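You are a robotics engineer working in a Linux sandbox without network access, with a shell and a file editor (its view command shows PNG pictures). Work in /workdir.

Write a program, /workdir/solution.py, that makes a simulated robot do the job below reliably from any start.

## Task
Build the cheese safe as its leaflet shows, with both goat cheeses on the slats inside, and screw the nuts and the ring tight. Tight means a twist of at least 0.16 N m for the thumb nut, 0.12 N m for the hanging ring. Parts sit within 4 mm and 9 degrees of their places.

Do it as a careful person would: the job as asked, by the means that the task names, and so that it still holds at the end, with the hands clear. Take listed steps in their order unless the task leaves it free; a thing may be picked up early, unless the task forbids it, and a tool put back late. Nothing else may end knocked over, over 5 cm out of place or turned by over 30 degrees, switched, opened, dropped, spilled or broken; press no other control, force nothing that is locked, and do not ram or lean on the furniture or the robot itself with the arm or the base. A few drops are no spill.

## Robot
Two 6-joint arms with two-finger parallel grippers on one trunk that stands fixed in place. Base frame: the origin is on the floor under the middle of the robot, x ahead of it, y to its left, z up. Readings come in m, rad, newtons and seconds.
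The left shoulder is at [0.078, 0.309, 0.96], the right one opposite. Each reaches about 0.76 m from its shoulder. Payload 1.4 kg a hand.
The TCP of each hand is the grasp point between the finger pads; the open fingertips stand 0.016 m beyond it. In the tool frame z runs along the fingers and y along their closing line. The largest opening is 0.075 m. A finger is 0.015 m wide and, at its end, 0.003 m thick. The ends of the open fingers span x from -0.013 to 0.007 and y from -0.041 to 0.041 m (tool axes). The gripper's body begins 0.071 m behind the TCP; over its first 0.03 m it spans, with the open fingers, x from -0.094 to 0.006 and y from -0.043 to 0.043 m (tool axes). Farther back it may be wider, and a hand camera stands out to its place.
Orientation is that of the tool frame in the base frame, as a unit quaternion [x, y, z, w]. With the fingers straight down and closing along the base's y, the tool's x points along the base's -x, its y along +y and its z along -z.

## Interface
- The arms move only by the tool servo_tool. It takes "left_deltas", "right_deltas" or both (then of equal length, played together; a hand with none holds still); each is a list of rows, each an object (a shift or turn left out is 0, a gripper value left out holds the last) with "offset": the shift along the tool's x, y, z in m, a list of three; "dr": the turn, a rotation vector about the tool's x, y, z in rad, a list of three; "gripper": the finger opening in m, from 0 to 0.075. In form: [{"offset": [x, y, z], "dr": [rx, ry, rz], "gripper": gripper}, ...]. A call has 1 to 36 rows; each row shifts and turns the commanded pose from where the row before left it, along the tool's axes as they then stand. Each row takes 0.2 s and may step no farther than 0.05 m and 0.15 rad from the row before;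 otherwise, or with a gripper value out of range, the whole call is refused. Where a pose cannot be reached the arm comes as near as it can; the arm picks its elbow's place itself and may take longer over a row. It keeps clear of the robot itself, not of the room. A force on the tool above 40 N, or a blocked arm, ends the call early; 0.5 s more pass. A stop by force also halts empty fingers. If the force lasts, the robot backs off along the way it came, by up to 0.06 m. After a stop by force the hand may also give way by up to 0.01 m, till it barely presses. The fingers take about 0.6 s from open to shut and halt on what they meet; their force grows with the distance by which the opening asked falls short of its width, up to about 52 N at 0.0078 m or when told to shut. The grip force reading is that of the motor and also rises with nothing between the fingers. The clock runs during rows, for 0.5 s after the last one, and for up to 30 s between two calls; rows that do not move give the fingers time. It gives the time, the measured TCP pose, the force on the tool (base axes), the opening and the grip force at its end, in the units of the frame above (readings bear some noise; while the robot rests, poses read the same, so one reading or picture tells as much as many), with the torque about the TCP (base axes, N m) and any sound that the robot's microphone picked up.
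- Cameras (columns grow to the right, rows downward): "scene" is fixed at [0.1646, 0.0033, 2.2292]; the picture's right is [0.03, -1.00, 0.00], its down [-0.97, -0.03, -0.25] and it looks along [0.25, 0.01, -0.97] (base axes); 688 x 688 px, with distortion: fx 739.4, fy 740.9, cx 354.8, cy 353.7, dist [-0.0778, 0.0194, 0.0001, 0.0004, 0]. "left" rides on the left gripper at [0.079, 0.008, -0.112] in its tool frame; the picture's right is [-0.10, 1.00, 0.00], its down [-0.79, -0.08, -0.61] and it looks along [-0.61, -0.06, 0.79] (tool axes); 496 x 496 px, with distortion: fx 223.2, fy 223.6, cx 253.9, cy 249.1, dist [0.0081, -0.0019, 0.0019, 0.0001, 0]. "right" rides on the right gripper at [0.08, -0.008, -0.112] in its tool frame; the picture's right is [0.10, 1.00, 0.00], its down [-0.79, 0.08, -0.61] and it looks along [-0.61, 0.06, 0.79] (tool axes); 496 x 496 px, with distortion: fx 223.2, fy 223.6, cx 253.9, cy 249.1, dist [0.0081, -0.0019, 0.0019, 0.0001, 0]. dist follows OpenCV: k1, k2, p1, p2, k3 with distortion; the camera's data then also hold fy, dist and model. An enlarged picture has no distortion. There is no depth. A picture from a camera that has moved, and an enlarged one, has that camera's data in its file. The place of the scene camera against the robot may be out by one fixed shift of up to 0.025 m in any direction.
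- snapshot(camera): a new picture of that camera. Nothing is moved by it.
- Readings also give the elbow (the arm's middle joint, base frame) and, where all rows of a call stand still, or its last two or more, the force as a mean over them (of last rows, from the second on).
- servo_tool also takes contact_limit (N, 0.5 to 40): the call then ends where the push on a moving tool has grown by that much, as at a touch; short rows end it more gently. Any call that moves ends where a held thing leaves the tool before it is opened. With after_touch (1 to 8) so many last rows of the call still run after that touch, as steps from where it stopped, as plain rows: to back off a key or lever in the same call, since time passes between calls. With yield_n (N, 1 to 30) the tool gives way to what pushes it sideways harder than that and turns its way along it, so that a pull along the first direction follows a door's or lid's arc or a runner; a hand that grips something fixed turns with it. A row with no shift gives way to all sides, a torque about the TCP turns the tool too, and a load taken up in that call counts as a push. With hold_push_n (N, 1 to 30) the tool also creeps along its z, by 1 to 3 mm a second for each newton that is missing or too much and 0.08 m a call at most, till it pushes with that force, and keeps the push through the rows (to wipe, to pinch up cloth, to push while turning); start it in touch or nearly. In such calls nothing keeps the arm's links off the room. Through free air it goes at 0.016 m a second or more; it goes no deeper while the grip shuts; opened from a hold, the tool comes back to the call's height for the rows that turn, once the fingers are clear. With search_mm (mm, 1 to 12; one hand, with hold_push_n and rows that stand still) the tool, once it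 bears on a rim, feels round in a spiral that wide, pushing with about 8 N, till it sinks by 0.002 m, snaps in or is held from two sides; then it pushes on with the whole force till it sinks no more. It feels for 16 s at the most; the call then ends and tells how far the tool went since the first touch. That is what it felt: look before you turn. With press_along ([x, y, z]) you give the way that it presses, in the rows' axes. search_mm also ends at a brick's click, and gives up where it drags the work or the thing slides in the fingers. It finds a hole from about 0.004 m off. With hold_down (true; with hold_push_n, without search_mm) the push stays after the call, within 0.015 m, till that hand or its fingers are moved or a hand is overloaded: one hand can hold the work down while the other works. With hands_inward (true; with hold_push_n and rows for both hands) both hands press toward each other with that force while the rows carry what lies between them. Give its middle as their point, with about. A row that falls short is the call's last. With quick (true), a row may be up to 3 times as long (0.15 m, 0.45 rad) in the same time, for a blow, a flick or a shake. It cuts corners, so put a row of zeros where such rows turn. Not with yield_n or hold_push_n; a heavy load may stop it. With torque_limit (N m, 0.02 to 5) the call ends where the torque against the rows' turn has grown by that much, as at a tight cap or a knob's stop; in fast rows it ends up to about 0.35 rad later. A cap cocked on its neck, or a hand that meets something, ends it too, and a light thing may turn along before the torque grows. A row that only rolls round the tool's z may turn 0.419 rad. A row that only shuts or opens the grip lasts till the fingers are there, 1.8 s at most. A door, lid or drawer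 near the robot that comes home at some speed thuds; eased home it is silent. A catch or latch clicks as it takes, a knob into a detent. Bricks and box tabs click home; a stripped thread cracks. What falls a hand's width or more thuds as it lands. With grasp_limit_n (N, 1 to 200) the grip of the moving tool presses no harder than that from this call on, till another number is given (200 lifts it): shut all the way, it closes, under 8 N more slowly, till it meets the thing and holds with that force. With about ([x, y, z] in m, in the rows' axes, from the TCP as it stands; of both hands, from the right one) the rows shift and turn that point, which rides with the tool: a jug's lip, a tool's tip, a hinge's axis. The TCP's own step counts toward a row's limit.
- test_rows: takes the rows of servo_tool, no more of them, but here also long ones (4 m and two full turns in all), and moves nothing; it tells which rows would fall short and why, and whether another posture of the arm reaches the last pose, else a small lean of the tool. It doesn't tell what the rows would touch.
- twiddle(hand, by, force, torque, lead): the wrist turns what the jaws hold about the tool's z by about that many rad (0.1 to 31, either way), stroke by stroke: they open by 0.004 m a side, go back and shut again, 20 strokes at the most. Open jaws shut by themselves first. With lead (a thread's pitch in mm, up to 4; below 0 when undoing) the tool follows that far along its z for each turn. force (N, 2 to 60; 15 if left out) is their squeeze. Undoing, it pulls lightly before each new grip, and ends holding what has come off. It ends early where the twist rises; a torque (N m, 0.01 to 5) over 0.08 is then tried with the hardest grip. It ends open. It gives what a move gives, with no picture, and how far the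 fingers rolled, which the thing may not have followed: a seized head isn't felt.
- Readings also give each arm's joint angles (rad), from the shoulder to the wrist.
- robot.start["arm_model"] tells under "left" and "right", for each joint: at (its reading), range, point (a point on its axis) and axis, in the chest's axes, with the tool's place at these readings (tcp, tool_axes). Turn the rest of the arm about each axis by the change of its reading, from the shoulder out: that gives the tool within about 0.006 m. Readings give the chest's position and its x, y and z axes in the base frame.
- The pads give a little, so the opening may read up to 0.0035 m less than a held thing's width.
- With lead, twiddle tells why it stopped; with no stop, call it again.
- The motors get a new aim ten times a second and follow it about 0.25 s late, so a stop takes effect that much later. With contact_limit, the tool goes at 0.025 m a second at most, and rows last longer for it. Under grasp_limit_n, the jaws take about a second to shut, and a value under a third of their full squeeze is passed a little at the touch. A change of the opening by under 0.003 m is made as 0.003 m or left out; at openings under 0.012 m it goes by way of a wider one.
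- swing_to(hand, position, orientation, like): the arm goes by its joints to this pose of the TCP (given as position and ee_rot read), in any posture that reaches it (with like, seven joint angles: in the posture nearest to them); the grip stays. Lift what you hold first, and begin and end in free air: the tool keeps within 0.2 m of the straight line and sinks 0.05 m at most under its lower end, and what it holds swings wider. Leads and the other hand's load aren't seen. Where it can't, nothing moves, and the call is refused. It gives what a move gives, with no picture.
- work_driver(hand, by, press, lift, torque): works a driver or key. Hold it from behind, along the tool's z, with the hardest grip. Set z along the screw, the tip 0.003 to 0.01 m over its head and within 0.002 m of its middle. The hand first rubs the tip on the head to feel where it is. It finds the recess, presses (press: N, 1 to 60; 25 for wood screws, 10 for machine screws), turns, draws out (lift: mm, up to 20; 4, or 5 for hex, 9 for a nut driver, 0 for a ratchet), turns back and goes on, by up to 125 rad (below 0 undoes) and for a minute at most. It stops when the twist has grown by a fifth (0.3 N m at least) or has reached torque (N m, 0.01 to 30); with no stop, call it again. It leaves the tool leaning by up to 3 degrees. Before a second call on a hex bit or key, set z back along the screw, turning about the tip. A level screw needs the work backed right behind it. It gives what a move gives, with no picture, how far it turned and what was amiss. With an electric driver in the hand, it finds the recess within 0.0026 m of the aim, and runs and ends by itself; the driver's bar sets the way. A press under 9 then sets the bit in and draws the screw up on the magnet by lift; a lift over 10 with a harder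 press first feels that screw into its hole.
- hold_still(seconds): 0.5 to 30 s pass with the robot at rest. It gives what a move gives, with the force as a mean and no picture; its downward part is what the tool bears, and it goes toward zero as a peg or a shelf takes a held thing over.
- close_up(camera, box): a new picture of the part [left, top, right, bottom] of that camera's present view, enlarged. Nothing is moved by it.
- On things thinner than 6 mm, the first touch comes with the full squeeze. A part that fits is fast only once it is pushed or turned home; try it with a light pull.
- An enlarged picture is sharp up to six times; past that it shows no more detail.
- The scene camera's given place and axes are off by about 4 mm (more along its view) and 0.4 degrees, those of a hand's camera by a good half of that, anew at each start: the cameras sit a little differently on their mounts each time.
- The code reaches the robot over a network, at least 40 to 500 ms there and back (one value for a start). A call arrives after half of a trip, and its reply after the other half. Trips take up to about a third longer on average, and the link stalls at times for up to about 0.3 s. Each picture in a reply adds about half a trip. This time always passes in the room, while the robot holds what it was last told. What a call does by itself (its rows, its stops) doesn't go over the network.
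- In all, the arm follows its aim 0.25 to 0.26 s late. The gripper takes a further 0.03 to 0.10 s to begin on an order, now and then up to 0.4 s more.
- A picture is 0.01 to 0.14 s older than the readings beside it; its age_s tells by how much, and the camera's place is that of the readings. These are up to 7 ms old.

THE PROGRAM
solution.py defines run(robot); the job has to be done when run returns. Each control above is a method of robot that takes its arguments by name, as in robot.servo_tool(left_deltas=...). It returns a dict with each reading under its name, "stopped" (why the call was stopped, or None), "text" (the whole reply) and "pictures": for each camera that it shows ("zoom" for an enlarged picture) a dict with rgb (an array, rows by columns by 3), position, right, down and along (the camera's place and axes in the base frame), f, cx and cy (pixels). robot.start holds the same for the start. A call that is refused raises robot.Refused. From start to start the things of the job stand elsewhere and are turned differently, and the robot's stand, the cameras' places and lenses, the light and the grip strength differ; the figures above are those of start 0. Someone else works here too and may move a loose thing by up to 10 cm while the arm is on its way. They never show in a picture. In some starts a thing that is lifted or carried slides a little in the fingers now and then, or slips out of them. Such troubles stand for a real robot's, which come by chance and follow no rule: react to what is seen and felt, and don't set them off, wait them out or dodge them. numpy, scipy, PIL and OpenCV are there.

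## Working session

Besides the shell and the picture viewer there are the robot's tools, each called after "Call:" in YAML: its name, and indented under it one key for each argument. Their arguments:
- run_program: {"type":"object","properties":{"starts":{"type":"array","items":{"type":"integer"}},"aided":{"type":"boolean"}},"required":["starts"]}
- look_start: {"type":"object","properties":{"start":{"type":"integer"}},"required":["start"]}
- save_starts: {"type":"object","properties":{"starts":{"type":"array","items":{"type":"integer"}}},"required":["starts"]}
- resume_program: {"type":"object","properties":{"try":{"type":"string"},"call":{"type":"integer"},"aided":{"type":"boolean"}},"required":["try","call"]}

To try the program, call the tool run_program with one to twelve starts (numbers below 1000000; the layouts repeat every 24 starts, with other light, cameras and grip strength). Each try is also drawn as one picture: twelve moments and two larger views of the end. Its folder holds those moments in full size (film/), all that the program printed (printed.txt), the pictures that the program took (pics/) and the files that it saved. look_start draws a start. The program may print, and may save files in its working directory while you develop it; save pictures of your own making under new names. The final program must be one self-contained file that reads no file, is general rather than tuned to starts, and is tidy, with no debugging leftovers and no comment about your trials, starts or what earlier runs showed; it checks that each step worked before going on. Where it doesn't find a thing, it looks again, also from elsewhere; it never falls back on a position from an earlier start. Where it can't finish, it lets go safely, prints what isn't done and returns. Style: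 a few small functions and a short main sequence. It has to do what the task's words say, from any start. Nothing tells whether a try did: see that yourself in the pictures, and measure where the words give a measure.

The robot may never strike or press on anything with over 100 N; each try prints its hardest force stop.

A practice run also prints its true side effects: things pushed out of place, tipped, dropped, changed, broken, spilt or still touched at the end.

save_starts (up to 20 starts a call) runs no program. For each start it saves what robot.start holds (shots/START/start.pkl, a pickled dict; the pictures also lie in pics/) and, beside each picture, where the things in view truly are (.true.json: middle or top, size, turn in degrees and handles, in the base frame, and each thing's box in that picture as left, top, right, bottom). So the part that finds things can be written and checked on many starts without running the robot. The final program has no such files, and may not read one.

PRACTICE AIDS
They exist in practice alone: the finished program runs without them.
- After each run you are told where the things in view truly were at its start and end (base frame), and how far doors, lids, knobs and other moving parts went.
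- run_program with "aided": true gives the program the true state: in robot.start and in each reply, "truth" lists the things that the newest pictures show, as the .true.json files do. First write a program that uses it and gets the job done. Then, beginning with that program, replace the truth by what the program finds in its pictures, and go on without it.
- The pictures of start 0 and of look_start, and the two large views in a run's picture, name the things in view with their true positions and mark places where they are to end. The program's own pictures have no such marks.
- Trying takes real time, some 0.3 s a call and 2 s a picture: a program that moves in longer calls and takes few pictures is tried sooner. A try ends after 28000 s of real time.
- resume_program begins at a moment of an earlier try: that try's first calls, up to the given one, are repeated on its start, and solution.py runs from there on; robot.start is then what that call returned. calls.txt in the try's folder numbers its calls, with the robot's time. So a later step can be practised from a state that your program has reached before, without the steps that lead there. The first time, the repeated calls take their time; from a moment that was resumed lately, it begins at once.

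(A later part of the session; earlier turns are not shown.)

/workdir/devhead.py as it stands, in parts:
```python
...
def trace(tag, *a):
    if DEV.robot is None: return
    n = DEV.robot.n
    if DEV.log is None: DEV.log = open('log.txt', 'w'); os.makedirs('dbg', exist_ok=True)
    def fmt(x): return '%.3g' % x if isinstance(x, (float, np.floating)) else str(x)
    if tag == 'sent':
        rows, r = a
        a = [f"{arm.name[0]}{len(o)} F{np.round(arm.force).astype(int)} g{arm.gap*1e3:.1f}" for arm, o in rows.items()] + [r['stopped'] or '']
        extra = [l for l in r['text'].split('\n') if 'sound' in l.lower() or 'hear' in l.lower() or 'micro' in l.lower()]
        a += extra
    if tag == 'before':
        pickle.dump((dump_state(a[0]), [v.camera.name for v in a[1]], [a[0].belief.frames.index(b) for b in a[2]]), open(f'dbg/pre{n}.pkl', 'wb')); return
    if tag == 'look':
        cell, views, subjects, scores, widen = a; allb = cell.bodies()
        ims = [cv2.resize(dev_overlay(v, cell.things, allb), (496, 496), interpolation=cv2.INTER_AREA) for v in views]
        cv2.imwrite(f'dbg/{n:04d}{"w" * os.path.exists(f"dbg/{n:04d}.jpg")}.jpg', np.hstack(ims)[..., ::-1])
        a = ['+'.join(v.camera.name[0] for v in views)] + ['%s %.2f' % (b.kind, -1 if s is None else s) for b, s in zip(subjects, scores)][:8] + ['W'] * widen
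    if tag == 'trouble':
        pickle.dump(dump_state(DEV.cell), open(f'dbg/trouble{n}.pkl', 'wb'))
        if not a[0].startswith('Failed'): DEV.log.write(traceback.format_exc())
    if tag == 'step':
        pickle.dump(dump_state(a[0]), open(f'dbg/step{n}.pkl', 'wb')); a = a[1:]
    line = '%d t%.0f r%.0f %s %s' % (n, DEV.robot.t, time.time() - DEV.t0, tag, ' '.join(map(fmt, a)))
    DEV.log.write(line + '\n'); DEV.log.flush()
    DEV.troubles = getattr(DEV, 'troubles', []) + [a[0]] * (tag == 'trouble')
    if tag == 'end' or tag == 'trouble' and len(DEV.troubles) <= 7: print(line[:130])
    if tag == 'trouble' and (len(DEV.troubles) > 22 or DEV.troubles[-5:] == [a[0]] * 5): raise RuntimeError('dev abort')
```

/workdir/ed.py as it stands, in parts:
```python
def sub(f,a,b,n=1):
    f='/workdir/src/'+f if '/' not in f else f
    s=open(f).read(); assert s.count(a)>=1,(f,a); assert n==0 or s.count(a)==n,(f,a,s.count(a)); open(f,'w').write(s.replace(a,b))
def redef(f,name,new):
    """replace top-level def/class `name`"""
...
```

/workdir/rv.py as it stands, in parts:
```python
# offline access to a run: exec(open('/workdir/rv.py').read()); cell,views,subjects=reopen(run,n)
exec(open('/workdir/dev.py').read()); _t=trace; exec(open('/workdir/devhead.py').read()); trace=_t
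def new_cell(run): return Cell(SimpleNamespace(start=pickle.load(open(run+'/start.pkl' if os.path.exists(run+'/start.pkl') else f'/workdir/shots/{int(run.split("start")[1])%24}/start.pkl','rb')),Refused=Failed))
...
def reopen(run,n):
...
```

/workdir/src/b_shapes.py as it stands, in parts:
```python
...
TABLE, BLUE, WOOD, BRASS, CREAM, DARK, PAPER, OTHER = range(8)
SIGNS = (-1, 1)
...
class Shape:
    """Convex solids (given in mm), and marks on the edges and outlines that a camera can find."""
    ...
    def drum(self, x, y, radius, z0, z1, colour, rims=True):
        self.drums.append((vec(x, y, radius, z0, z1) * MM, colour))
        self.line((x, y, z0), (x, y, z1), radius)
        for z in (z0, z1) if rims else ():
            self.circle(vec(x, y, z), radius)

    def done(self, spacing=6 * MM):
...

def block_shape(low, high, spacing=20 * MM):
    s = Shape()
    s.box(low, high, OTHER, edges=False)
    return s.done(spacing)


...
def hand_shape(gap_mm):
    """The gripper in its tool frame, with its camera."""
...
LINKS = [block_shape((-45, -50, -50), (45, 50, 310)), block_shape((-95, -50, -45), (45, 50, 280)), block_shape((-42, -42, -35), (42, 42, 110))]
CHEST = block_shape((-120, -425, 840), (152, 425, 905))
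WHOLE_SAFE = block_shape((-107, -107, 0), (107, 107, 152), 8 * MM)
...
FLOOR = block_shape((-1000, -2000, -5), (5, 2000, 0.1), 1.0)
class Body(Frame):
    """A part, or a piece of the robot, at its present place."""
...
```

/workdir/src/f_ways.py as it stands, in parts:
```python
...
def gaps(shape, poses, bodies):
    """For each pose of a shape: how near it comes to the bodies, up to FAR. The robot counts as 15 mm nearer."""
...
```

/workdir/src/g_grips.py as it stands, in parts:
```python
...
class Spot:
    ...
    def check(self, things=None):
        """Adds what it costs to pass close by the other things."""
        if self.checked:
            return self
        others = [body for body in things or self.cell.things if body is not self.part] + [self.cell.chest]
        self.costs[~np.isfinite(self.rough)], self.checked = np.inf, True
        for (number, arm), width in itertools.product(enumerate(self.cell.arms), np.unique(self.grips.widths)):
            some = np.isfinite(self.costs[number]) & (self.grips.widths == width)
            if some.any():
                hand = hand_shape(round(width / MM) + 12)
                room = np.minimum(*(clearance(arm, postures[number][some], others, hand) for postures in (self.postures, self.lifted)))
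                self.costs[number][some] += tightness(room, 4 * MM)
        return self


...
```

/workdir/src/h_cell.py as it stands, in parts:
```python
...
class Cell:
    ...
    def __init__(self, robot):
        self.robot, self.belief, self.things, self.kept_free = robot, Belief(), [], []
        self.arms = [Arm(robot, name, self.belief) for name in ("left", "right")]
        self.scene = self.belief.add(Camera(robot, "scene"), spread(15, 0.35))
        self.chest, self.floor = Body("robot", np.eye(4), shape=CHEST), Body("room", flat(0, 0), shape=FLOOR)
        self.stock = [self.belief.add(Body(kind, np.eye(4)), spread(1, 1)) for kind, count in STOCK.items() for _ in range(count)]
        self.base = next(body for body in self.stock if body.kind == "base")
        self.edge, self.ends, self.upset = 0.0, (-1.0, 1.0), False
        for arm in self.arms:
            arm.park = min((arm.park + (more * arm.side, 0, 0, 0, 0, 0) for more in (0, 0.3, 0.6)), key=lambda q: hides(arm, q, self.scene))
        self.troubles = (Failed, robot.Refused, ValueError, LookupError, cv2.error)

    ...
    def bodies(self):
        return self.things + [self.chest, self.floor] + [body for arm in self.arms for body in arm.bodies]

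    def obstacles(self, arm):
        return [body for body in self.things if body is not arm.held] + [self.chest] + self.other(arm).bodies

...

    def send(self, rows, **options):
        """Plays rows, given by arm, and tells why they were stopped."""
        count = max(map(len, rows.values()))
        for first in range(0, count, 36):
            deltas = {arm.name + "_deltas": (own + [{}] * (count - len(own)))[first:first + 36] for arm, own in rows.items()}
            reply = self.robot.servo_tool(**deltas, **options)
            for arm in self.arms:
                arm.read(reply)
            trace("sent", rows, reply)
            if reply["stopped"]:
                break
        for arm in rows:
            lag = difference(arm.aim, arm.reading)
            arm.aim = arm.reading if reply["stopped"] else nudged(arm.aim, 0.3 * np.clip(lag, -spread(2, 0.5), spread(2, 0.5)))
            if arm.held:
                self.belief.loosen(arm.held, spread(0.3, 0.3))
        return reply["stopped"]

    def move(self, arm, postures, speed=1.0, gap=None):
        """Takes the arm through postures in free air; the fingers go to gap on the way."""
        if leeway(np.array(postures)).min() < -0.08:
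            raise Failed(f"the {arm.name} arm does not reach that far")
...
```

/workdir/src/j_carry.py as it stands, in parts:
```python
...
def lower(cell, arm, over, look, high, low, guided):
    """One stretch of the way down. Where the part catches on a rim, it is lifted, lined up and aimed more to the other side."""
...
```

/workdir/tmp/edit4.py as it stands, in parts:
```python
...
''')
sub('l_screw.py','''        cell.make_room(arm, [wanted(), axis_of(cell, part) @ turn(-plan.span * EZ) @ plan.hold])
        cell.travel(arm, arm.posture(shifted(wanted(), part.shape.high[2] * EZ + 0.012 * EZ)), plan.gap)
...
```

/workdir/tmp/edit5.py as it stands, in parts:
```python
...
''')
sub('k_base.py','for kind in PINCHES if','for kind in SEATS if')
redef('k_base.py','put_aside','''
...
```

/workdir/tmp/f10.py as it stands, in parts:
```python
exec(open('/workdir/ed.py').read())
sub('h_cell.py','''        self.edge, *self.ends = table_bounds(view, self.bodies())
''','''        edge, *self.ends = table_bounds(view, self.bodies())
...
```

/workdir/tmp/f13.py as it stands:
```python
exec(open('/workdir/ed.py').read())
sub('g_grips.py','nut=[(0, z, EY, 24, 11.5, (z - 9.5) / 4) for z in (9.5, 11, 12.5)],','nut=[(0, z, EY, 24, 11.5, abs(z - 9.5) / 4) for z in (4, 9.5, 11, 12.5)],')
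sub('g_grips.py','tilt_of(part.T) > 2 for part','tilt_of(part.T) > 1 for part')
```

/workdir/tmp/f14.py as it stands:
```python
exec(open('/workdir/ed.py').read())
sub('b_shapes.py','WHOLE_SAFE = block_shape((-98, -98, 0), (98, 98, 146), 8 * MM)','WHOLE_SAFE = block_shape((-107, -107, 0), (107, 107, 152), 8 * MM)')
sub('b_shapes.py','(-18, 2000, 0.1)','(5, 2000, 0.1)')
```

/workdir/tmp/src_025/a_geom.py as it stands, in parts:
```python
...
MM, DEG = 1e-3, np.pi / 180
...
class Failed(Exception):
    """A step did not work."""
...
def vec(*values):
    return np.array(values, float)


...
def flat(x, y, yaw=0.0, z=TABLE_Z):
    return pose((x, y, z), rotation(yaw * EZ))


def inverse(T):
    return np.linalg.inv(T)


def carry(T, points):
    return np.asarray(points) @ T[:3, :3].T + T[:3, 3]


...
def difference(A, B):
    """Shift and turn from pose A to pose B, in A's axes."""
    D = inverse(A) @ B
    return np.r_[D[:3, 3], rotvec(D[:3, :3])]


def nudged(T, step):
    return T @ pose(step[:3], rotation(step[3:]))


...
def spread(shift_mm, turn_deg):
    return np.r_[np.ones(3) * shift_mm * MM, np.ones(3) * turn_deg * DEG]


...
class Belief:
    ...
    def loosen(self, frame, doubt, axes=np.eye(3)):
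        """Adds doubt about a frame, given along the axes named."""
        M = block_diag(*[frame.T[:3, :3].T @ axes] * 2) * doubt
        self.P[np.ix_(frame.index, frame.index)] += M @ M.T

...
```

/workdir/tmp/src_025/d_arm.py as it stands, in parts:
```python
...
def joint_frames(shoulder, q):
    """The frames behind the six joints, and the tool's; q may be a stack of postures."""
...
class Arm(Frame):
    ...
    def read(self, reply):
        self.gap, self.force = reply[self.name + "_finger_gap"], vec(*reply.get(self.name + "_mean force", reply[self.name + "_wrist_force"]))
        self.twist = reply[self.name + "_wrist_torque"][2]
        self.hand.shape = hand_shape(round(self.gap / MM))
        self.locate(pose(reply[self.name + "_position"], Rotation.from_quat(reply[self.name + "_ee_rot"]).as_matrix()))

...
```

View /workdir/tmp/a.png

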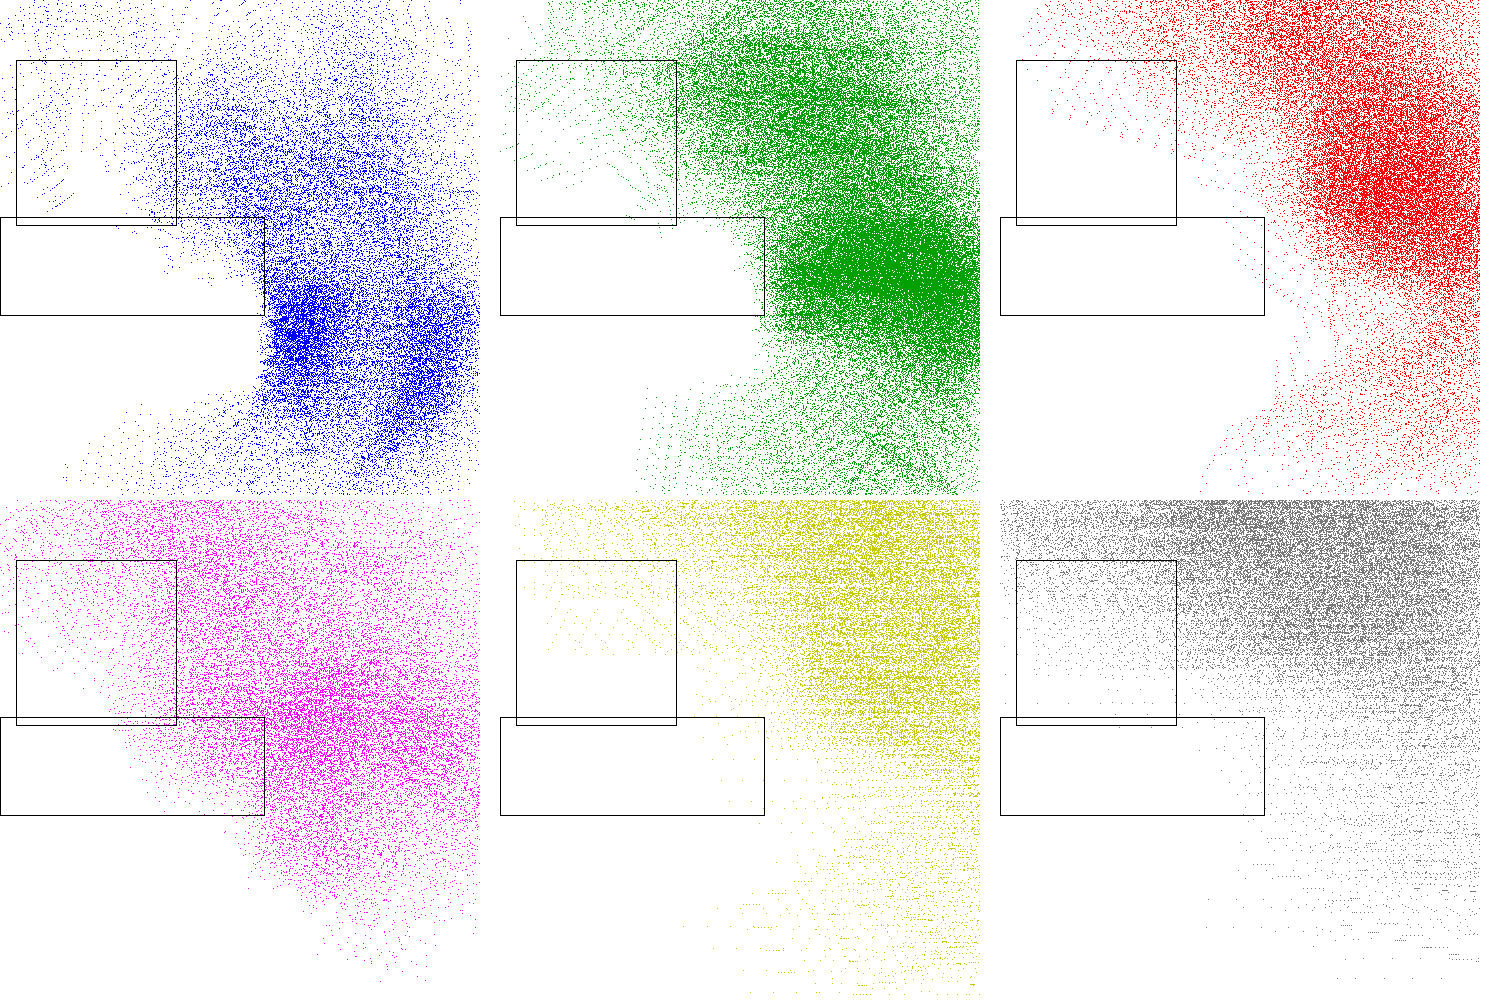

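View /workdir/runs/029_start23/film.png

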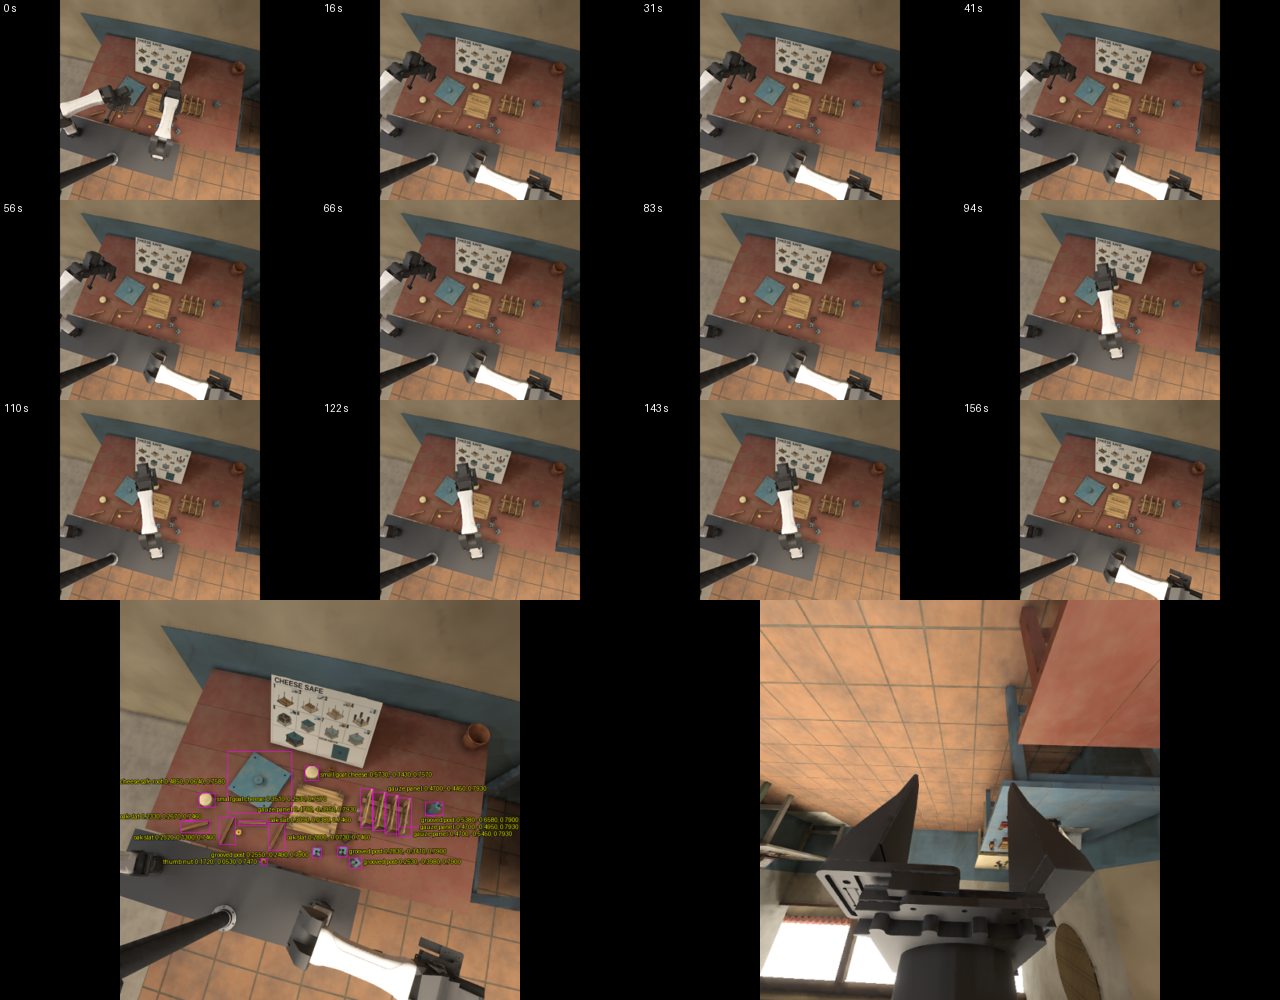

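```bash
cd /workdir && export OMP_NUM_THREADS=1 OPENBLAS_NUM_THREADS=1; cat > tmp/t30.py <<'EOF'
__name__='x'; exec(open('/workdir/dev.py').read())
import pickle
from scipy.optimize import minimize
np.set_printoptions(precision=1,suppress=True,linewidth=200)
free,blocked=pickle.load(open('/workdir/tmp/keep.pkl','rb'))
hs=hand_shape(75)
def pts(sh,q):
    fr=joint_frames(sh,q); P=np.r_[carry(fr[6],hs.skin),carry(fr[3],LINKS[2].skin),carry(fr[2],LINKS[1].skin)]*1e3
    k=(P[:,0]<230)&(P[:,2]<1060); return P[k],np.flatnonzero(k)
F=[pts(s,q) for s,m,q in free]; B=[pts(s,q) for s,m,q,_ in blocked]
def box(P,lo,hi):
    d=np.maximum(lo-P,P-hi); return np.linalg.norm(np.maximum(d,0),axis=1)+np.minimum(d.max(1),0)
def ds(P,v):
    a,z0,z1,b,mx,my,mz,pr=v
    P=np.c_[P[:,0],np.abs(P[:,1]),P[:,2]]
    return np.array([box(P,vec(-200,-b,z0),vec(a,b,z1)),box(P,vec(0,300-my,z0),vec(mx,300+my,mz)),np.hypot(P[:,0]+10,P[:,1])-pr])
def cl(S,v): return np.array([ds(P,v).min() if len(P) else 99 for P,_ in S])
def loss(v): return np.sum(np.minimum(np.maximum(cl(B,v),0),25)**1.5)+0.5*np.sum(np.minimum(np.maximum(-cl(F,v),0),25)**1.5)
v=vec(168,800,850,425,110,60,980,40); r=minimize(loss,v,method='Nelder-Mead',options=dict(maxfev=350,initial_simplex=np.r_[[v],v+np.diag([5,8,8,8,15,15,25,10])])); v=r.x; print(v,r.fun)
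b,f=cl(B,v),cl(F,v)
print('blocked',np.percentile(b,[0,10,50,90,97,99,100]),'free',np.percentile(f,[0,1,3,10,50]))
for i in np.argsort(-b)[:25]:
    P,k=B[i]; D=ds(P,v); w,j=np.unravel_index(D.argmin(),D.shape); print(blocked[i][1],round(b[i]),w,P[j],hs.skin[k[j]]*1e3 if k[j]<len(hs.skin) else 'link',blocked[i][2],blocked[i][3])
print()
for i in np.argsort(f)[:12]:
    P,k=F[i]; D=ds(P,v); w,j=np.unravel_index(D.argmin(),D.shape); print(free[i][1],round(f[i]),w,P[j],hs.skin[k[j]]*1e3 if k[j]<len(hs.skin) else 'link')
for q in ([-0.459,-0.813,2.386,0.969,-.19,0.019],[-0.4,-0.862,2.433,.955,-.07,.284],[-.485,-.932,2.424,.965,-.18,.23]):
    P,k=pts(vec(.06,-.3,.96),vec(*q)); D=ds(P,v); w,j=np.unravel_index(D.argmin(),D.shape); print(D.min(),w,P[j],hs.skin[k[j]]*1e3)
EOF
time python3 tmp/t30.py
```

```text
[162.7 795.2 857.1 433.1 103.6  43.  998.1   3.7] 3131.245557167709
blocked [-29.9 -11.   -2.5   4.6  10.   15.7  48.8] free [-26.5 -16.8 -13.3  -6.5   2.7]
2 49 1 [ 109.5 -235.  1041.2] link [ 1.3 -0.4  2.6 -0.8 -0.9  0.4] 0.003
0 30 1 [  81.5 -280.7 1028. ] [ 96.   22.  -98.4] [ 0.2 -0.3  2.3  1.4  0.6  0.3] 0.007
2 20 1 [ 117.1  325.8 1012.6] [ 96.   22.  -98.4] [-0.6 -0.2  2.4  1.3  0.3  0.4] 0.009
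0 20 0 [ 182.4 -259.6  829.1] [-7.  37.5 16. ] [-0.3  0.2  2.4  1.3 -0.3  1.8] 0.006
2 15 1 [ 58.1 358.2 975.4] [-82.  -65.5 -66. ] [ 1.1 -0.6  2.5  1.3 -0.7  1.5] 0.008
2 14 1 [117.9 287.3 987.2] [  7.   65.5 -66. ] [ 0.2 -0.5  2.4  1.3 -0.  -1.2] 0.005
2 13 1 [  36.   303.5 1010.8] [ 111.8   22.  -118.9] [-1.  -1.   2.4  1.2  1.1  0.2] 0.005
0 13 1 [ 115.2 -277.8 1003.1] [  7.   65.5 -66. ] [-0.1 -0.7  2.4  1.3  0.1 -0.5] 0.003
2 12 1 [  60.1 -305.9 1010.3] [ 96.  -22.  -98.4] [ 0.8 -0.9  2.4  1.2 -0.3 -0. ] 0.005
2 12 1 [  81.  -244.8  906.7] [ -7.  -37.5  16. ] [-1.3  0.7  1.5  0.2  0.7  0.4] 0.007
2 12 1 [  64.  -253.  1009.5] [ 96.  -22.  -98.4] [ 1.1 -0.3  2.3  1.3 -1.  -0.5] 0.006
0 10 1 [ 113.8  333.6 1000.1] [  7.  -65.5 -66. ] [ 0.8 -0.2  2.4  1.4  0.4  1.1] 0.003
2 10 0 [169.1 248.  864.5] [-94. -50. -66.] [-0.5 -0.1  2.6  0.7 -0.6  1.3] 0.004
1 9 0 [172.1 -76.2 857.6] [-70.9 -56.2 -54.3] [-1.   0.6  1.9  0.2  0.5  1.2] 0.003
0 9 1 [ 112.8 -279.4  992.6] [-82.   65.5 -66. ] [-0.  -0.5  2.4  1.3 -0.  -1.8] 0.005
1 9 0 [166.4 122.8 865.6] [-82.  -65.5 -66. ] [-0.9  0.2  2.3  0.5  0.1  1.8] 0.007
0 9 0 [ 146.6 -325.6  865.9] [ 7.  37.5 16. ] [ 0.2 -0.5  2.6  1.1 -0.  -1.4] 0.006
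2 8 1 [  71.  -306.3 1006. ] [ 96.   22.  -98.4] [ 0.9 -0.8  2.4  1.1 -0.1 -0.3] 0.005
1 7 0 [170.1  29.7 851.3] [-59.8 -56.2 -42.6] [-1.   0.7  1.7  1.   0.2  1.6] 0.005
0 7 0 [ 158.7 -440.3  853.7] [-94. -50. -66.] [-1.   0.8  2.   1.2 -0.5  1.7] 0.007
0 7 0 [165.7 142.2 863.6] [-26.4 -65.5 -66. ] [-0.9  0.   2.6  0.3 -0.2  0.8] 0.004
0 7 1 [ 76.7 350.1 997. ] [  62.8  -22.  -124. ] [-0.  -0.8  2.7  1.  -0.2  0.6] 0.004
1 7 0 [ 169.8 -211.1  850.4] [-59.8  56.2 -42.6] [ 0.3 -0.   2.7  0.5 -0.3 -1.7] 0.003
0 7 0 [165.  -89.8 863.8] [-94.  50. -66.] [ 0.9  0.6  1.9  1.   0.  -1.6] 0.006
1 7 0 [169.5 -77.3 855.3] [-94. -50. -66.] [-1.1  0.9  1.3  1.1  0.2  1.5] 0.004

2 -27 0 [116.2 106.9 821.7] link
2 -24 0 [138.9  72.4 832. ] link
1 -22 0 [ 140.5 -192.5  828.4] [ 111.8   22.  -118.9]
1 -22 0 [ 141.  -260.7  829.2] [ 111.8   22.  -118.9]
2 -17 0 [140.7 165.2 839.7] [ 96.  -22.  -98.4]
2 -17 1 [ 74.4 274.3 979.7] link
2 -17 0 [145.6 281.9 838.9] [ 96.  -22.  -98.4]
2 -16 0 [ 127.6 -161.4  840.7] [ 111.8   22.  -118.9]
2 -16 1 [  81.7 -275.   982. ] link
1 -16 0 [146.8 -53.9 823.6] [ 111.8   22.  -118.9]
2 -16 1 [ 88.  288.7 979.3] link
1 -15 0 [ 103.  -367.3  842. ] [ 96.   22.  -98.4]
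4.480936513259849 1 [  92.2 -322.8 1002.5] [ 96.  -22.  -98.4]
-2.1061622419556443 1 [  97.4 -291.1  996. ] [ 96.  -22.  -98.4]
1.4587339354386586 1 [  93.4 -292.2  999.5] [ 96.  -22.  -98.4]
real	0m48.939s
user	0m48.250s
sys	0m0.089s
```

```bash
cd /workdir && export OMP_NUM_THREADS=1 OPENBLAS_NUM_THREADS=1; cat > tmp/t31.py <<'EOF'
exec(open('/workdir/tmp/t30.py').read().split('v=vec(168')[0])
v=vec(162.7,795.2,857.1,433.1,103.6,43,998.1,3.7)
rows=[]
for (sh,m,q,short),(P,k) in zip(blocked,B):
    if m==2: continue
    D=ds(P,v); w,j=np.unravel_index(D.argmin(),D.shape)
    if w==0 and k[j]<len(hs.skin) and abs(P[j,1])<410 and P[j,0]>150 and hs.skin[k[j],0]<.02: rows.append((sh[1],P[j,1]-sh[1]*1e3,D.min()+short*1e3))
R=np.array(rows)
for s in (.3,-.3):
    r=R[R[:,0]==s]; print(s,len(r),np.polyfit(r[:,1]/1e3,r[:,2],1),r[:,2].std())
exec(open('/workdir/rv.py').read())
for n in (108,110,112,115,117):
    c,vv,s=reopen('026_start95',n); a=c.arms[0]
    print(n,[round(ds(pts(a.shoulder,q)[0],v).min(),1) for q in (a.read_q,a.q)],(a.q-a.read_q)/DEG,(a.p-a.reading[:3,3])*1e3)
c,vv,s=reopen('026_start71',700) if 0 else (None,)*3
EOF
python3 tmp/t31.py; ls runs | grep start23
```

```text
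0.3 95 [-1.1  3.9] 3.449246282367745
-0.3 91 [-2.   4.7] 4.12768754517367
108 [np.float64(3.7), np.float64(-0.5)] [0.1 0.2 0.  1.  0.9 2.6] [-2.2  3.1  2.7]
110 [np.float64(4.6), np.float64(0.6)] [0.2 0.2 0.  1.  0.9 2.6] [-2.   3.1  2.7]
112 [np.float64(4.5), np.float64(0.8)] [0.2 0.2 0.  0.9 0.9 2.6] [-1.7  3.2  2.4]
115 [np.float64(22.7), np.float64(19.9)] [0.2 0.2 0.1 0.9 0.9 2.6] [-2.   3.5  2.1]
117 [np.float64(23.3), np.float64(21.3)] [0.2 0.2 0.1 0.9 0.9 2.6] [-2.2  3.6  2.2]
010_start23
029_start23
```

```bash
cd /workdir && export OMP_NUM_THREADS=1 OPENBLAS_NUM_THREADS=1; cp -r src tmp/src_026; cat > tmp/e1.py <<'EOF'
exec(open('/workdir/ed.py').read())
sub('b_shapes','''def block_shape(low''','''def chest_shape():
    """The plate that the arms stand on, with their shoulders and the camera's pole."""
    s = Shape()
    s.box((-120, -430, 797), (162, 430, 856), OTHER, edges=False)
    for side in SIGNS:
        s.box((5, side * 254, 856), (105, side * 346, 1020), OTHER, edges=False)
    s.drum(0, 0, 35, 856, 1300, OTHER, rims=False)
    return s.done(20 * MM)


def block_shape(low''')
sub('b_shapes','CHEST = block_shape((-120, -425, 840), (152, 425, 905))','CHEST = chest_shape()')
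EOF
cat ed.py; python3 tmp/e1.py; cat > tmp/t32.py <<'EOF'
__name__='x'; exec(open('/workdir/rv.py').read())
np.set_printoptions(precision=1,suppress=True,linewidth=200)
free,blocked=pickle.load(open('/workdir/tmp/keep.pkl','rb'))
cell=new_cell('/workdir/runs/029_start23'); print(len(CHEST.skin))
def cl(S):
    out=[]
    for s in S:
        arm=cell.arms[int(s[0][1]<0)]; fr=joint_frames(arm.shoulder,s[2][None])
        a=min(gaps(sh,P,[cell.chest])[0] for sh,P in ((hand_shape(75),fr[6]),(LINKS[1],fr[2]),(LINKS[2],fr[3])))
        b=gaps(hand_shape(75),inverse(fr[1])@fr[6],[Body('x',np.eye(4),shape=LINKS[0])])[0]
        out.append((a,b))
    return np.array(out)*1e3
b,f=cl(blocked),cl(free)
for x in (b[:,0],b.min(1)): print('blocked',np.percentile(x,[0,10,50,90,97,99,100]))
for x in (f[:,0],f.min(1)): print('free',np.percentile(x,[0,10,50,90,97,99,100]))
for i in np.argsort(-b[:,0])[:14]: print(b[i],blocked[i][1:])
EOF
python3 tmp/t32.py
```

```text
def sub(f,a,b,n=1):
    f='/workdir/src/'+f if '/' not in f else f
    s=open(f).read(); assert s.count(a)>=1,(f,a); assert n==0 or s.count(a)==n,(f,a,s.count(a)); open(f,'w').write(s.replace(a,b))
def redef(f,name,new):
    """replace top-level def/class `name`"""
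    import ast
    f='/workdir/src/'+f; s=open(f).read(); L=s.split('\n'); nodes=ast.parse(s).body
    for part in name.split('.'):
        node=[n for n in nodes if getattr(n,'name',None)==part][0]; nodes=node.body
    a=min([node.lineno]+[d.lineno for d in node.decorator_list])-1
    open(f,'w').write('\n'.join(L[:a]+new.strip('\n').split('\n')+L[node.end_lineno:]))
1670
blocked [-40.8 -23.1 -10.3   2.2  14.3  30.   30. ]
blocked [-40.8 -23.1 -10.6  -0.9   8.4  14.2  30. ]
free [-48.9 -22.6  -8.   15.3  30.   30.   30. ]
free [-48.9 -22.6  -8.3   7.7  30.   30.   30. ]
[30. 30.] (2, array([ 1.3, -0.4,  2.6, -0.8, -0.9,  0.4]), 0.003)
[ 30.  -12.6] (2, array([-1. , -1. ,  2.4,  1.2,  1.1,  0.2]), 0.005)
[30. 30.] (2, array([-1.4, -0. ,  2.7, -1.1,  0.9, -1.5]), 0.007)
[30.  -5.8] (2, array([-0.7, -0.8,  2.3,  1.2, -1. , -0.6]), 0.004)
[30.  -4.9] (2, array([ 1.1, -0.9,  2.4,  1.3,  1.2,  1. ]), 0.003)
[30.  -5.8] (2, array([ 1.1, -0.6,  2.5,  1.3, -0.7,  1.5]), 0.008)
[ 28.1 -12.1] (2, array([ 1.1, -0.3,  2.3,  1.3, -1. , -0.5]), 0.006)
[25.5 -7.3] (2, array([-0.1, -0.4,  2.4,  1.1, -0.5, -0.4]), 0.007)
[ 22.7 -11. ] (2, array([ 0.8, -0.9,  2.4,  1.2, -0.3, -0. ]), 0.005)
[18.2 -8.6] (2, array([ 0.1, -0.2,  2.4,  1.1,  1.1,  0.1]), 0.005)
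[14.9 30. ] (2, array([-0.1,  1.4,  2.1,  1. ,  0.6, -0.7]), 0.008)
[14.6 30. ] (2, array([-1.3, -0.2,  2.3,  0.3,  0.9, -0.1]), 0.006)
[14.1 30. ] (1, array([ 0.5,  0.9,  1.9,  1.2, -0.4, -1. ]), 0.004)
[13.1 -7.9] (2, array([-1.1, -1. ,  2.5,  1.2,  0.3, -1.2]), 0.006)Traceback (most recent call last):
  File "/workdir/tmp/e1.py", line 2, in <module>
    sub('b_shapes','''def block_shape(low''','''def chest_shape():
    ~~~^^^^^^^^^^^^^^^^^^^^^^^^^^^^^^^^^^^^^^^^^^^^^^^^^^^^^^^^^^^
        """The plate that the arms stand on, with their shoulders and the camera's pole."""
        ^^^^^^^^^^^^^^^^^^^^^^^^^^^^^^^^^^^^^^^^^^^^^^^^^^^^^^^^^^^^^^^^^^^^^^^^^^^^^^^^^^^
    ...<7 lines>...
    
    
    def block_shape(low''')
    ^^^^^^^^^^^^^^^^^^^^^^^
  File "<string>", line 3, in sub
FileNotFoundError: [Errno 2] No such file or directory: '/workdir/src/b_shapes'
```

```bash
cd /workdir && export OMP_NUM_THREADS=1 OPENBLAS_NUM_THREADS=1; sed -i "s/'b_shapes'/'b_shapes.py'/" tmp/e1.py; python3 tmp/e1.py; python3 tmp/t32.py; cat tmp/plan.py | head -60
```

```text
2444
blocked [-50.  -23.  -15.6 -10.8  -7.3  -4.2  -0.4]
blocked [-50.  -23.  -15.6 -10.8  -7.5  -5.8  -0.4]
free [-61.5 -25.8 -11.8   3.2  15.2  26.7  30. ]
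free [-61.5 -25.8 -11.8   3.   14.7  26.7  30. ]
[-0.4  3. ] (0, array([-0.3,  0.2,  2.4,  1.3, -0.3,  1.8]), 0.006)
[-1.4 -5.6] (2, array([ 0.2, -0.5,  2.4,  1.3, -0. , -1.2]), 0.005)
[-3.4 -5.8] (2, array([ 1.1, -0.6,  2.5,  1.3, -0.7,  1.5]), 0.008)
[ -3.8 -11.8] (0, array([ 0.2, -0.3,  2.3,  1.4,  0.6,  0.3]), 0.007)
[-4.3 30. ] (1, array([-0.9,  0.2,  2.3,  0.5,  0.1,  1.8]), 0.007)
[-4.9 30. ] (1, array([-1.1,  0.9,  1.3,  1.1,  0.2,  1.5]), 0.004)
[-5.1 -8.3] (0, array([ 0.2, -0.5,  2.6,  1.1, -0. , -1.4]), 0.006)
[-6.7 -7.9] (0, array([-0.1, -0.7,  2.4,  1.3,  0.1, -0.5]), 0.003)
[-6.7 -5.6] (0, array([-0. , -0.5,  2.4,  1.3, -0. , -1.8]), 0.005)
[-6.9 -6.3] (0, array([ 0.8, -0.2,  2.4,  1.4,  0.4,  1.1]), 0.003)
[-7.1 30. ] (1, array([ 1. ,  0.4,  2.2,  0.5,  0.1, -1. ]), 0.004)
[-7.2 30. ] (0, array([ 0.9,  0.6,  1.9,  1. ,  0. , -1.6]), 0.006)
[-7.3 30. ] (1, array([ 0.6,  0.4,  2.4,  0.4, -0.4, -1.7]), 0.004)
[-7.5 30. ] (2, array([-1. ,  1. ,  1.2,  1. ,  1.1, -0.6]), 0.003)
exec(open('/workdir/tmp/mock.py').read())
def rr(p): return min(np.hypot(p[0]-.06,abs(p[1])-.3),9)
def land(leg):
    part=leg.part; part.local=flat(*leg.target[:2,3],yaw_of(leg.target)) if part.kind=='ring' and leg.goal is None and tilt_of(leg.target)<.6 else leg.target
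def play(n,stop=None,dy=0):
    cell=mock(n); out=[]; t0=time.time()
    goal=work_place(cell,cell.base.p[1]+dy); cell.kept_free=[Body("room", shifted(goal, 0.1 * EX), shape=KEPT_FREE)]
    out.append('base %.2f,%.2f->%.2f,%.2f miss%s'%(*cell.base.p[:2],*goal[:2,3],[b.kind for b in missing(cell)]))
    if not (cell.base.p[0] < max(goal[0, 3] + 0.008, 0.44) and np.abs(difference(cell.base.T, goal) / spread(35, 10)).max() < 1):
        while parts:=in_the_way(cell,goal):
            for part in parts:
                leg=aside_leg(cell,part,goal)
                if leg: land(leg); out.append('aside:'+part.kind[0]); break
            else: out.append('STUCK aside '+parts[0].kind); cell.things.remove(parts[0])
        try: rod_holds(cell,goal)
        except Failed: out.append('NOHOLD')
        cell.base.local=goal
    if stop=='fetch': return cell
    for part in awkward_parts(cell,cell.base.T):
        tag='fetch %s %.2f,%.2f:'%(part.kind,*part.p[:2])
        leg=aside_leg(cell,part,cell.base.T)
        if leg: land(leg); out.append(tag+'grip%.1f'%leg.cost); continue
        leg=rough_leg(cell,part) if part.kind=='post' else None
        if leg: land(leg); out.append(tag+'rough%.1f'%leg.cost); continue
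        for _ in range(3):
            slats=[s for s in cell.loose('slat') if s is not part]; spots=sweeps(cell,part,slats[0]); leg=spots and first_leg(cell,slats,spots)
            if not leg: out.append(tag+'NONE(%d)'%len(spots)); break
            if leg.goal is None: land(leg); tag+='-'; continue
            part.local=shifted(part.T,spots[leg.goal].push*.9); out.append(tag+'rake%.1f %s'%(leg.cost,(spots[leg.goal].push*1e3).round())); break
    if stop=='slat': print(n,'%.0fs'%(time.time()-t0),*out,flush=True)
    for kind in SEATS:
        if kind==stop: return cell
        s=''
        for _ in range(12):
            if not cell.loose(kind): break
            nums=open_seats(cell,kind)
            leg=first_leg(cell,cell.loose(kind),[seat_spot(cell,cell.loose(kind)[0],cell.base.T@SEATS[kind][k]) for k in nums])
            if leg is None:
                b=cell.loose(kind)[0]; s+=' [FAIL '+' '.join('%.2f,%.2f r%.2f'%(*b.p[:2],rr(b.p)) for b in cell.loose(kind))+'] '
                if stop=='fail': return cell
                b.local,b.seat=cell.base.T@SEATS[kind][nums[0]],nums[0]; continue
            land(leg)
            s+='-' if leg.goal is None else '%d'%min(leg.cost,9) if leg.cost<10 else '!'
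            if leg.goal is not None: leg.part.seat=nums[leg.goal]
        out.append(kind[:2]+':'+s)
    print(n,'%.0fs'%(time.time()-t0),*out,flush=True)
if __name__=='__main__':
    stop=os.environ.get('STOP')
    for a in sys.argv[1:]: play(int(a.split(':')[0]),stop,float((a+':0').split(':')[1]))
```

```bash
cd /workdir && export OMP_NUM_THREADS=1 OPENBLAS_NUM_THREADS=1; cat > tmp/e1.py <<'EOF'
exec(open('/workdir/ed.py').read())
import re
s=open('/workdir/src/b_shapes.py').read()
a=s.index('def chest_shape'); b=s.index('def block_shape')
s=s[:a]+s[b:]
s=s.replace('CHEST = chest_shape()','''# The plate that the arms stand on, their shoulders and the camera's pole.
TRUNK = [block_shape((-120, -430, 797), (162, 430, 856)), block_shape((5, 254, 856), (105, 346, 1020)),
         block_shape((5, -346, 856), (105, -254, 1020)), block_shape((-33, -33, 856), (33, 33, 1300))]''')
open('/workdir/src/b_shapes.py','w').write(s)
sub('h_cell.py','''self.chest, self.floor = Body("robot", np.eye(4), shape=CHEST), Body("room", flat(0, 0), shape=FLOOR)''','''self.trunk, self.floor = [Body("robot", np.eye(4), shape=shape) for shape in TRUNK], Body("room", flat(0, 0), shape=FLOOR)''')
sub('h_cell.py','self.things + [self.chest, self.floor] +','self.things + self.trunk + [self.floor] +')
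sub('h_cell.py','[self.chest]','self.trunk')
sub('g_grips.py','[self.cell.chest]','self.cell.trunk')
sub('k_base.py','[cell.chest]','cell.trunk')
sub('l_screw.py','[cell.chest]','cell.trunk')
redef('h_cell.py','Cell.send','''
    def send(self, rows, **options):
        """Plays rows, given by arm, and tells why they were stopped. An arm may fall a little short of their end, but no more."""
        count = max(map(len, rows.values()))
        for first in range(0, count, 36):
            deltas = {arm.name + "_deltas": (own + [{}] * (count - len(own)))[first:first + 36] for arm, own in rows.items()}
            reply = self.robot.servo_tool(**deltas, **options)
            for arm in self.arms:
                arm.read(reply)
            trace("sent", rows, reply)
            if cut := reply["stopped"] or "out of reach" in reply["text"]:
                break
        lags = {arm: difference(arm.aim, arm.reading) for arm in rows}
        for arm, lag in lags.items():
            arm.aim = arm.reading if cut else nudged(arm.aim, 0.3 * np.clip(lag, -spread(2, 0.5), spread(2, 0.5)))
            if arm.held:
                self.belief.loosen(arm.held, spread(0.3, 0.3))
        if cut and not reply["stopped"] and any((np.abs(lag) > spread(12, 6)).any() for lag in lags.values()):
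            raise Failed("an arm does not get where it should")
        return reply["stopped"]
''')
sub('/workdir/devhead.py',"or 'micro' in l.lower()]","or 'micro' in l.lower() or 'reach' in l.lower()]")
EOF
python3 tmp/e1.py; grep -n "chest" src/*.py tmp/mock.py dev.py; (python3 tmp/plan.py 23 0 1 2 3 4 5 6 7 8 9 10 > tmp/p1.txt 2>&1 &  python3 tmp/plan.py 11 12 13 14 15 16 17 18 19 20 21 22 > tmp/p2.txt 2>&1; wait); cat tmp/p1.txt tmp/p2.txt | grep -v "^leg"
```

```text
Still running in the background as job /tmp/bash_jobs.1000/b88193067b79 (pid 9802).
```

```bash
cd /workdir && ctx(){ awk -v a=$2 -v b=$3 '$1>=a && $1<=b' runs/026_start$1/log.txt | cut -c1-150; echo ------; }; ctx 72 78 90; ctx 72 510 560 | grep -v "look s"; ctx 72 575 622 | grep -v " look"
```

```text
78 t185 r179 sent l2 F[ 4 -1  0] g5.3 r2 F[-4 -1  1] g5.3 
79 t189 r181 sent l16 F[ 4 -3  0] g5.3 r16 F[4 1 0] g5.3 
82 t189 r189 look l+r+s base 1.49
82 t189 r189 dragged [-0.   2.   0.1 -0.   0.1  1.8]
83 t194 r191 sent l1 F[ 2 -1  0] g22.4 r1 F[ 0  0 -1] g22.0 
84 t196 r191 sent l5 F[ 0  0 -2] g22.4 
85 t198 r192 sent r5 F[ 0  0 -1] g22.0 
85 t198 r192 step bring_base ['slat']
85 t198 r192 step bring_base ['slat']
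85 t198 r202 leg post right False 4.9 pitch 71 71
86 t210 r205 sent l27 F[ 0  0 -1] g22.4 
86 t210 r205 trouble Failed('no free way for the right arm')
87 t212 r206 sent r1 F[0 0 0] g34.3 
88 t213 r206 sent r5 F[ 0  0 -1] g34.3 
89 t220 r208 sent r27 F[ 0  1 -2] g34.3 
90 t220 r209 look s base 1.58
------
511 t1173 r1337 look r+l panel 1.62 base 1.41
511 t1173 r1337 line up [ 2.3  0.1  0.6  0.1 -0.1 -0. ]
512 t1176 r1338 sent r3 F[-2 -3 -1] g5.3 
513 t1181 r1341 sent r16 F[ 0 -1  3] g5.3 
515 t1181 r1346 look r+l panel 1.62 base 1.38
515 t1181 r1346 lowered panel 0.094 [-1.6  1.1  4.7  0.3  1.4  0.2] [-0.5 -0.6  3.2]
516 t1186 r1349 sent r8 F[ 0 -1 13] g5.3 
518 t1186 r1354 look r+l panel 1.04 base 1.22
518 t1186 r1357 look r+l panel 1.08 base 1.22
518 t1186 r1361 look r+l panel 1.00 base 1.20
518 t1186 r1365 look r+l panel 1.06
518 t1186 r1367 look r+l panel 1.07
518 t1186 r1371 look r+l panel 1.28
518 t1186 r1373 look r+l panel 1.15
518 t1186 r1377 look r+l panel 0.96
518 t1186 r1379 look r+l panel 0.97
518 t1186 r1381 look r+l panel 1.23
518 t1186 r1384 look r+l panel 1.26
518 t1186 r1388 look r+l panel 0.93
518 t1186 r1390 look r+l panel 0.87
518 t1186 r1395 look r+l panel 1.13
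518 t1186 r1398 look r+l panel 0.96
518 t1186 r1402 look r+l panel 0.81
518 t1186 r1405 look r+l panel 0.77
518 t1186 r1409 look r+l panel 1.07
518 t1186 r1412 look r+l panel 1.12
518 t1186 r1417 look r+l panel 0.93
518 t1186 r1419 look r+l panel 0.75
518 t1186 r1422 look r+l panel 1.05
518 t1186 r1423 look r+l panel 0.90
518 t1186 r1426 look r+l panel 1.12
518 t1186 r1428 look r+l panel 1.15
518 t1186 r1430 look r+l panel 0.88
518 t1186 r1432 look r+l panel 0.85
518 t1186 r1435 look r+l panel 1.20
518 t1186 r1435 look r+l panel 1.22
518 t1186 r1435 relocated panel 1.05 1.06 1.09 0.984 0.791 0.815 1.03 1.06 0.731 0.668 0.927 0.761 0.609 0.573 0.866 0.917 0.733 0.553 0.97 0.812 1.03
520 t1186 r1458 look r+l panel 1.02 base 1.24
520 t1186 r1458 trouble Failed('the panel is not where it should be')
521 t1221 r1460 sent r6 F[3 3 0] g5.3 
523 t1221 r1463 look r+s panel 1.35
523 t1221 r1464 look r+s panel 1.14
523 t1221 r1466 look r+s panel 1.51
523 t1221 r1467 look r+s panel 1.54
523 t1221 r1468 look r+s panel 1.24
523 t1221 r1469 look r+s panel 1.07
523 t1221 r1470 look r+s panel 1.56
523 t1221 r1471 look r+s panel 1.46
523 t1221 r1472 look r+s panel 1.49
523 t1221 r1472 look r+s panel 0.88
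523 t1221 r1474 look r+s panel 1.46
523 t1221 r1475 look r+s panel 1.20
523 t1221 r1477 look r+s panel 0.96
523 t1221 r1479 look r+s panel 0.72
523 t1221 r1481 look r+s panel 1.47
523 t1221 r1482 look r+s panel 1.37
523 t1221 r1483 look r+s panel 0.75
523 t1221 r1485 look r+s panel 0.60
523 t1221 r1486 look r+s panel 1.41
523 t1221 r1487 look r+s panel 0.87
523 t1221 r1488 look r+s panel 1.34
523 t1221 r1489 look r+s panel 1.43
523 t1221 r1490 look r+s panel 0.77
523 t1221 r1491 look r+s panel 0.84
523 t1221 r1493 look r+s panel 1.35
523 t1221 r1494 look r+s panel 1.30
523 t1221 r1494 relocated panel 1.19 1.13 1.32 1.36 1.05 0.904 1.36 1.26 1.29 0.68 1.26 1 0.763 0.523 1.27 1.17 0.552 0.399 1.26 0.796 1.18 1.34 0.61 
524 t1250 r1506 sent l25 F[ 0  1 -1] g37.1 
525 t1254 r1508 sent r17 F[-4  0 -2] g5.3 
529 t1254 r1517 shifted nut
536 t1267 r1529 sent r3 F[ 5 -1  0] g5.3 
537 t1268 r1530 sent r3 F[3 0 0] g5.3 
538 t1270 r1531 sent r3 F[3 0 1] g5.3 
538 t1270 r1531 held leg panel right 1.5 True 0
539 t1276 r1533 sent r22 F[0 0 0] g5.3 
540 t1282 r1536 sent l27 F[-1 -1  1] g37.1 
542 t1282 r1541 look r+l panel 1.17 base 1.46
542 t1282 r1545 look r+l panel 1.62 base 1.46
542 t1282 r1545 shifted panel
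542 t1282 r1545 line up [ 15.8  -0.5  -5.8   0.  -10.    0.2]
543 t1288 r1546 sent r6 F[1 2 0] g5.3 
545 t1288 r1551 look r+l panel 1.64 base 1.47
545 t1288 r1551 line up [-1.   1.8  1.5  0.1 -0.   0.2]
546 t1291 r1552 sent r3 F[0 0 1] g5.3 
548 t1291 r1556 look r+l panel 1.63 base 1.46
548 t1291 r1556 line up [-0.2  1.5 -0.6  0.3 -0.1  0.1]
549 t1295 r1557 sent r3 F[1 2 0] g5.3 
551 t1295 r1560 look r+l panel 1.60 base 1.44
551 t1295 r1560 line up [0.3 2.  1.3 0.3 0.  0.1]
552 t1299 r1561 sent r3 F[ 0 -1 -1] g5.3 
554 t1299 r1563 look r+l panel 1.59 base 1.40
554 t1299 r1563 line up [0.3 2.  1.2 0.2 0.  0.1]
555 t1302 r1564 sent r3 F[ 1 -1 -1] g5.3 
556 t1307 r1567 sent r16 F[-2 -2  0] g5.3 
558 t1307 r1569 look r+l panel 1.52 base 1.41
558 t1307 r1569 lowered panel 0.094 [-1.4  0.   0.8  0.2 -0.  -0.2] [-1.6 -2.4 -0.1]
559 t1311 r1572 sent r8 F[-1 -1  1] g5.3 
------
576 t1336 r1649 relocated panel 1.48 1.45 0.875 0.858 0.825 0.846 0.595 0.659 0.606 0.634 0.616 0.635 0.517 0.515 0.668 0.507 0.62 0.523 1.24 1.11 1.2
576 t1336 r1649 line up [-0.5  1.4  2.1  0.  -0.7  1.2]
577 t1369 r1669 sent r3 F[ 3  2 -1] g5.3 
579 t1369 r1673 line up [-0.4  0.5 -0.4 -0.7  0.1  0.9]
580 t1373 r1675 sent r3 F[ 3  1 -2] g5.3 
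582 t1373 r1678 line up [-0.4  0.1 -0.5 -0.7  0.2  0.6]
583 t1379 r1682 sent r16 F[-8 -8 23] g5.3 
585 t1379 r1687 lowered panel -0.001 [ 2.4  0.8 21.8  1.6 -2.4 -0.2] [-7.7 -8.4 23.1]
586 t1383 r1690 sent r4 F[ 2  1 -3] g5.3 
588 t1383 r1697 shifted panel
588 t1383 r1697 line up [-0.4  0.2  3.9  0.5  0.1  0.6]
589 t1388 r1700 sent r3 F[ 4  3 -2] g5.3 
591 t1388 r1703 line up [-0.3 -1.2 -0.7 -0.5  0.4 -0.1]
592 t1392 r1705 sent r3 F[ 4  1 -3] g5.3 
594 t1392 r1708 line up [ 0.2 -1.  -0.9 -0.5  0.2 -0. ]
595 t1395 r1710 sent r3 F[ 3  1 -3] g5.3 
596 t1399 r1713 sent r16 F[-7 -7 22] g5.3 
598 t1399 r1718 lowered panel -0.001 [ 2.8  0.  21.7  1.5 -2.2 -0.1] [-7.  -7.2 21.8]
599 t1404 r1721 sent r4 F[ 3  1 -3] g5.3 
601 t1404 r1777 relocated panel 1.4 1.41 0.874 0.883 0.806 0.849 0.674 0.693 0.69 0.604 0.675 0.656 0.794 0.628 0.636 0.51 0.67 0.489 1.18 1.18 1.21 1
601 t1404 r1777 line up [ 0.4  0.2  2.9  0.6 -0.7  0. ]
602 t1436 r1799 sent r3 F[ 3  2 -2] g5.3 
604 t1436 r1802 line up [ 0.6 -0.3  1.5  0.5 -0.3 -0. ]
605 t1443 r1807 sent r16 F[-8 -7 26] g5.3 
607 t1443 r1811 lowered panel -0.001 [ 2.9  0.3 23.2  1.8 -2.8 -0.1] [-8.2 -6.8 25.5]
608 t1447 r1814 sent r4 F[ 4  2 -3] g5.3 
610 t1447 r1819 shifted panel
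610 t1447 r1859 relocated panel 1.41 1.38 0.826 0.781 0.838 0.797 0.707 0.666 0.605 0.644 0.702 0.547 0.7 0.544 0.588 0.416 0.64 0.437 1.06 1.16 1.32 
610 t1447 r1859 line up [-0.1 -0.1  3.3  0.5 -0.1  0.9]
611 t1480 r1879 sent r3 F[ 4  4 -3] g5.3 
613 t1480 r1884 line up [ 2.8  0.7  1.5  0.2 -0.2 -0.1]
614 t1485 r1887 sent r3 F[ 0 -1 -1] g5.3 
616 t1485 r1890 line up [ 2.9  0.4  1.5  0.3 -0.1 -0.3]
617 t1489 r1893 sent r3 F[-2 -2  1] g5.3 
618 t1493 r1896 sent r16 F[-10  -9  25] g5.3 
620 t1493 r1900 lowered panel -0.001 [ 2.4 -0.5 19.4  0.8 -1.5  0.3] [-9.9 -8.7 24.6]
620 t1493 r1900 trouble Failed('the panel does not go in')
621 t1498 r1903 sent r8 F[ 0  0 -2] g5.3 
------
```

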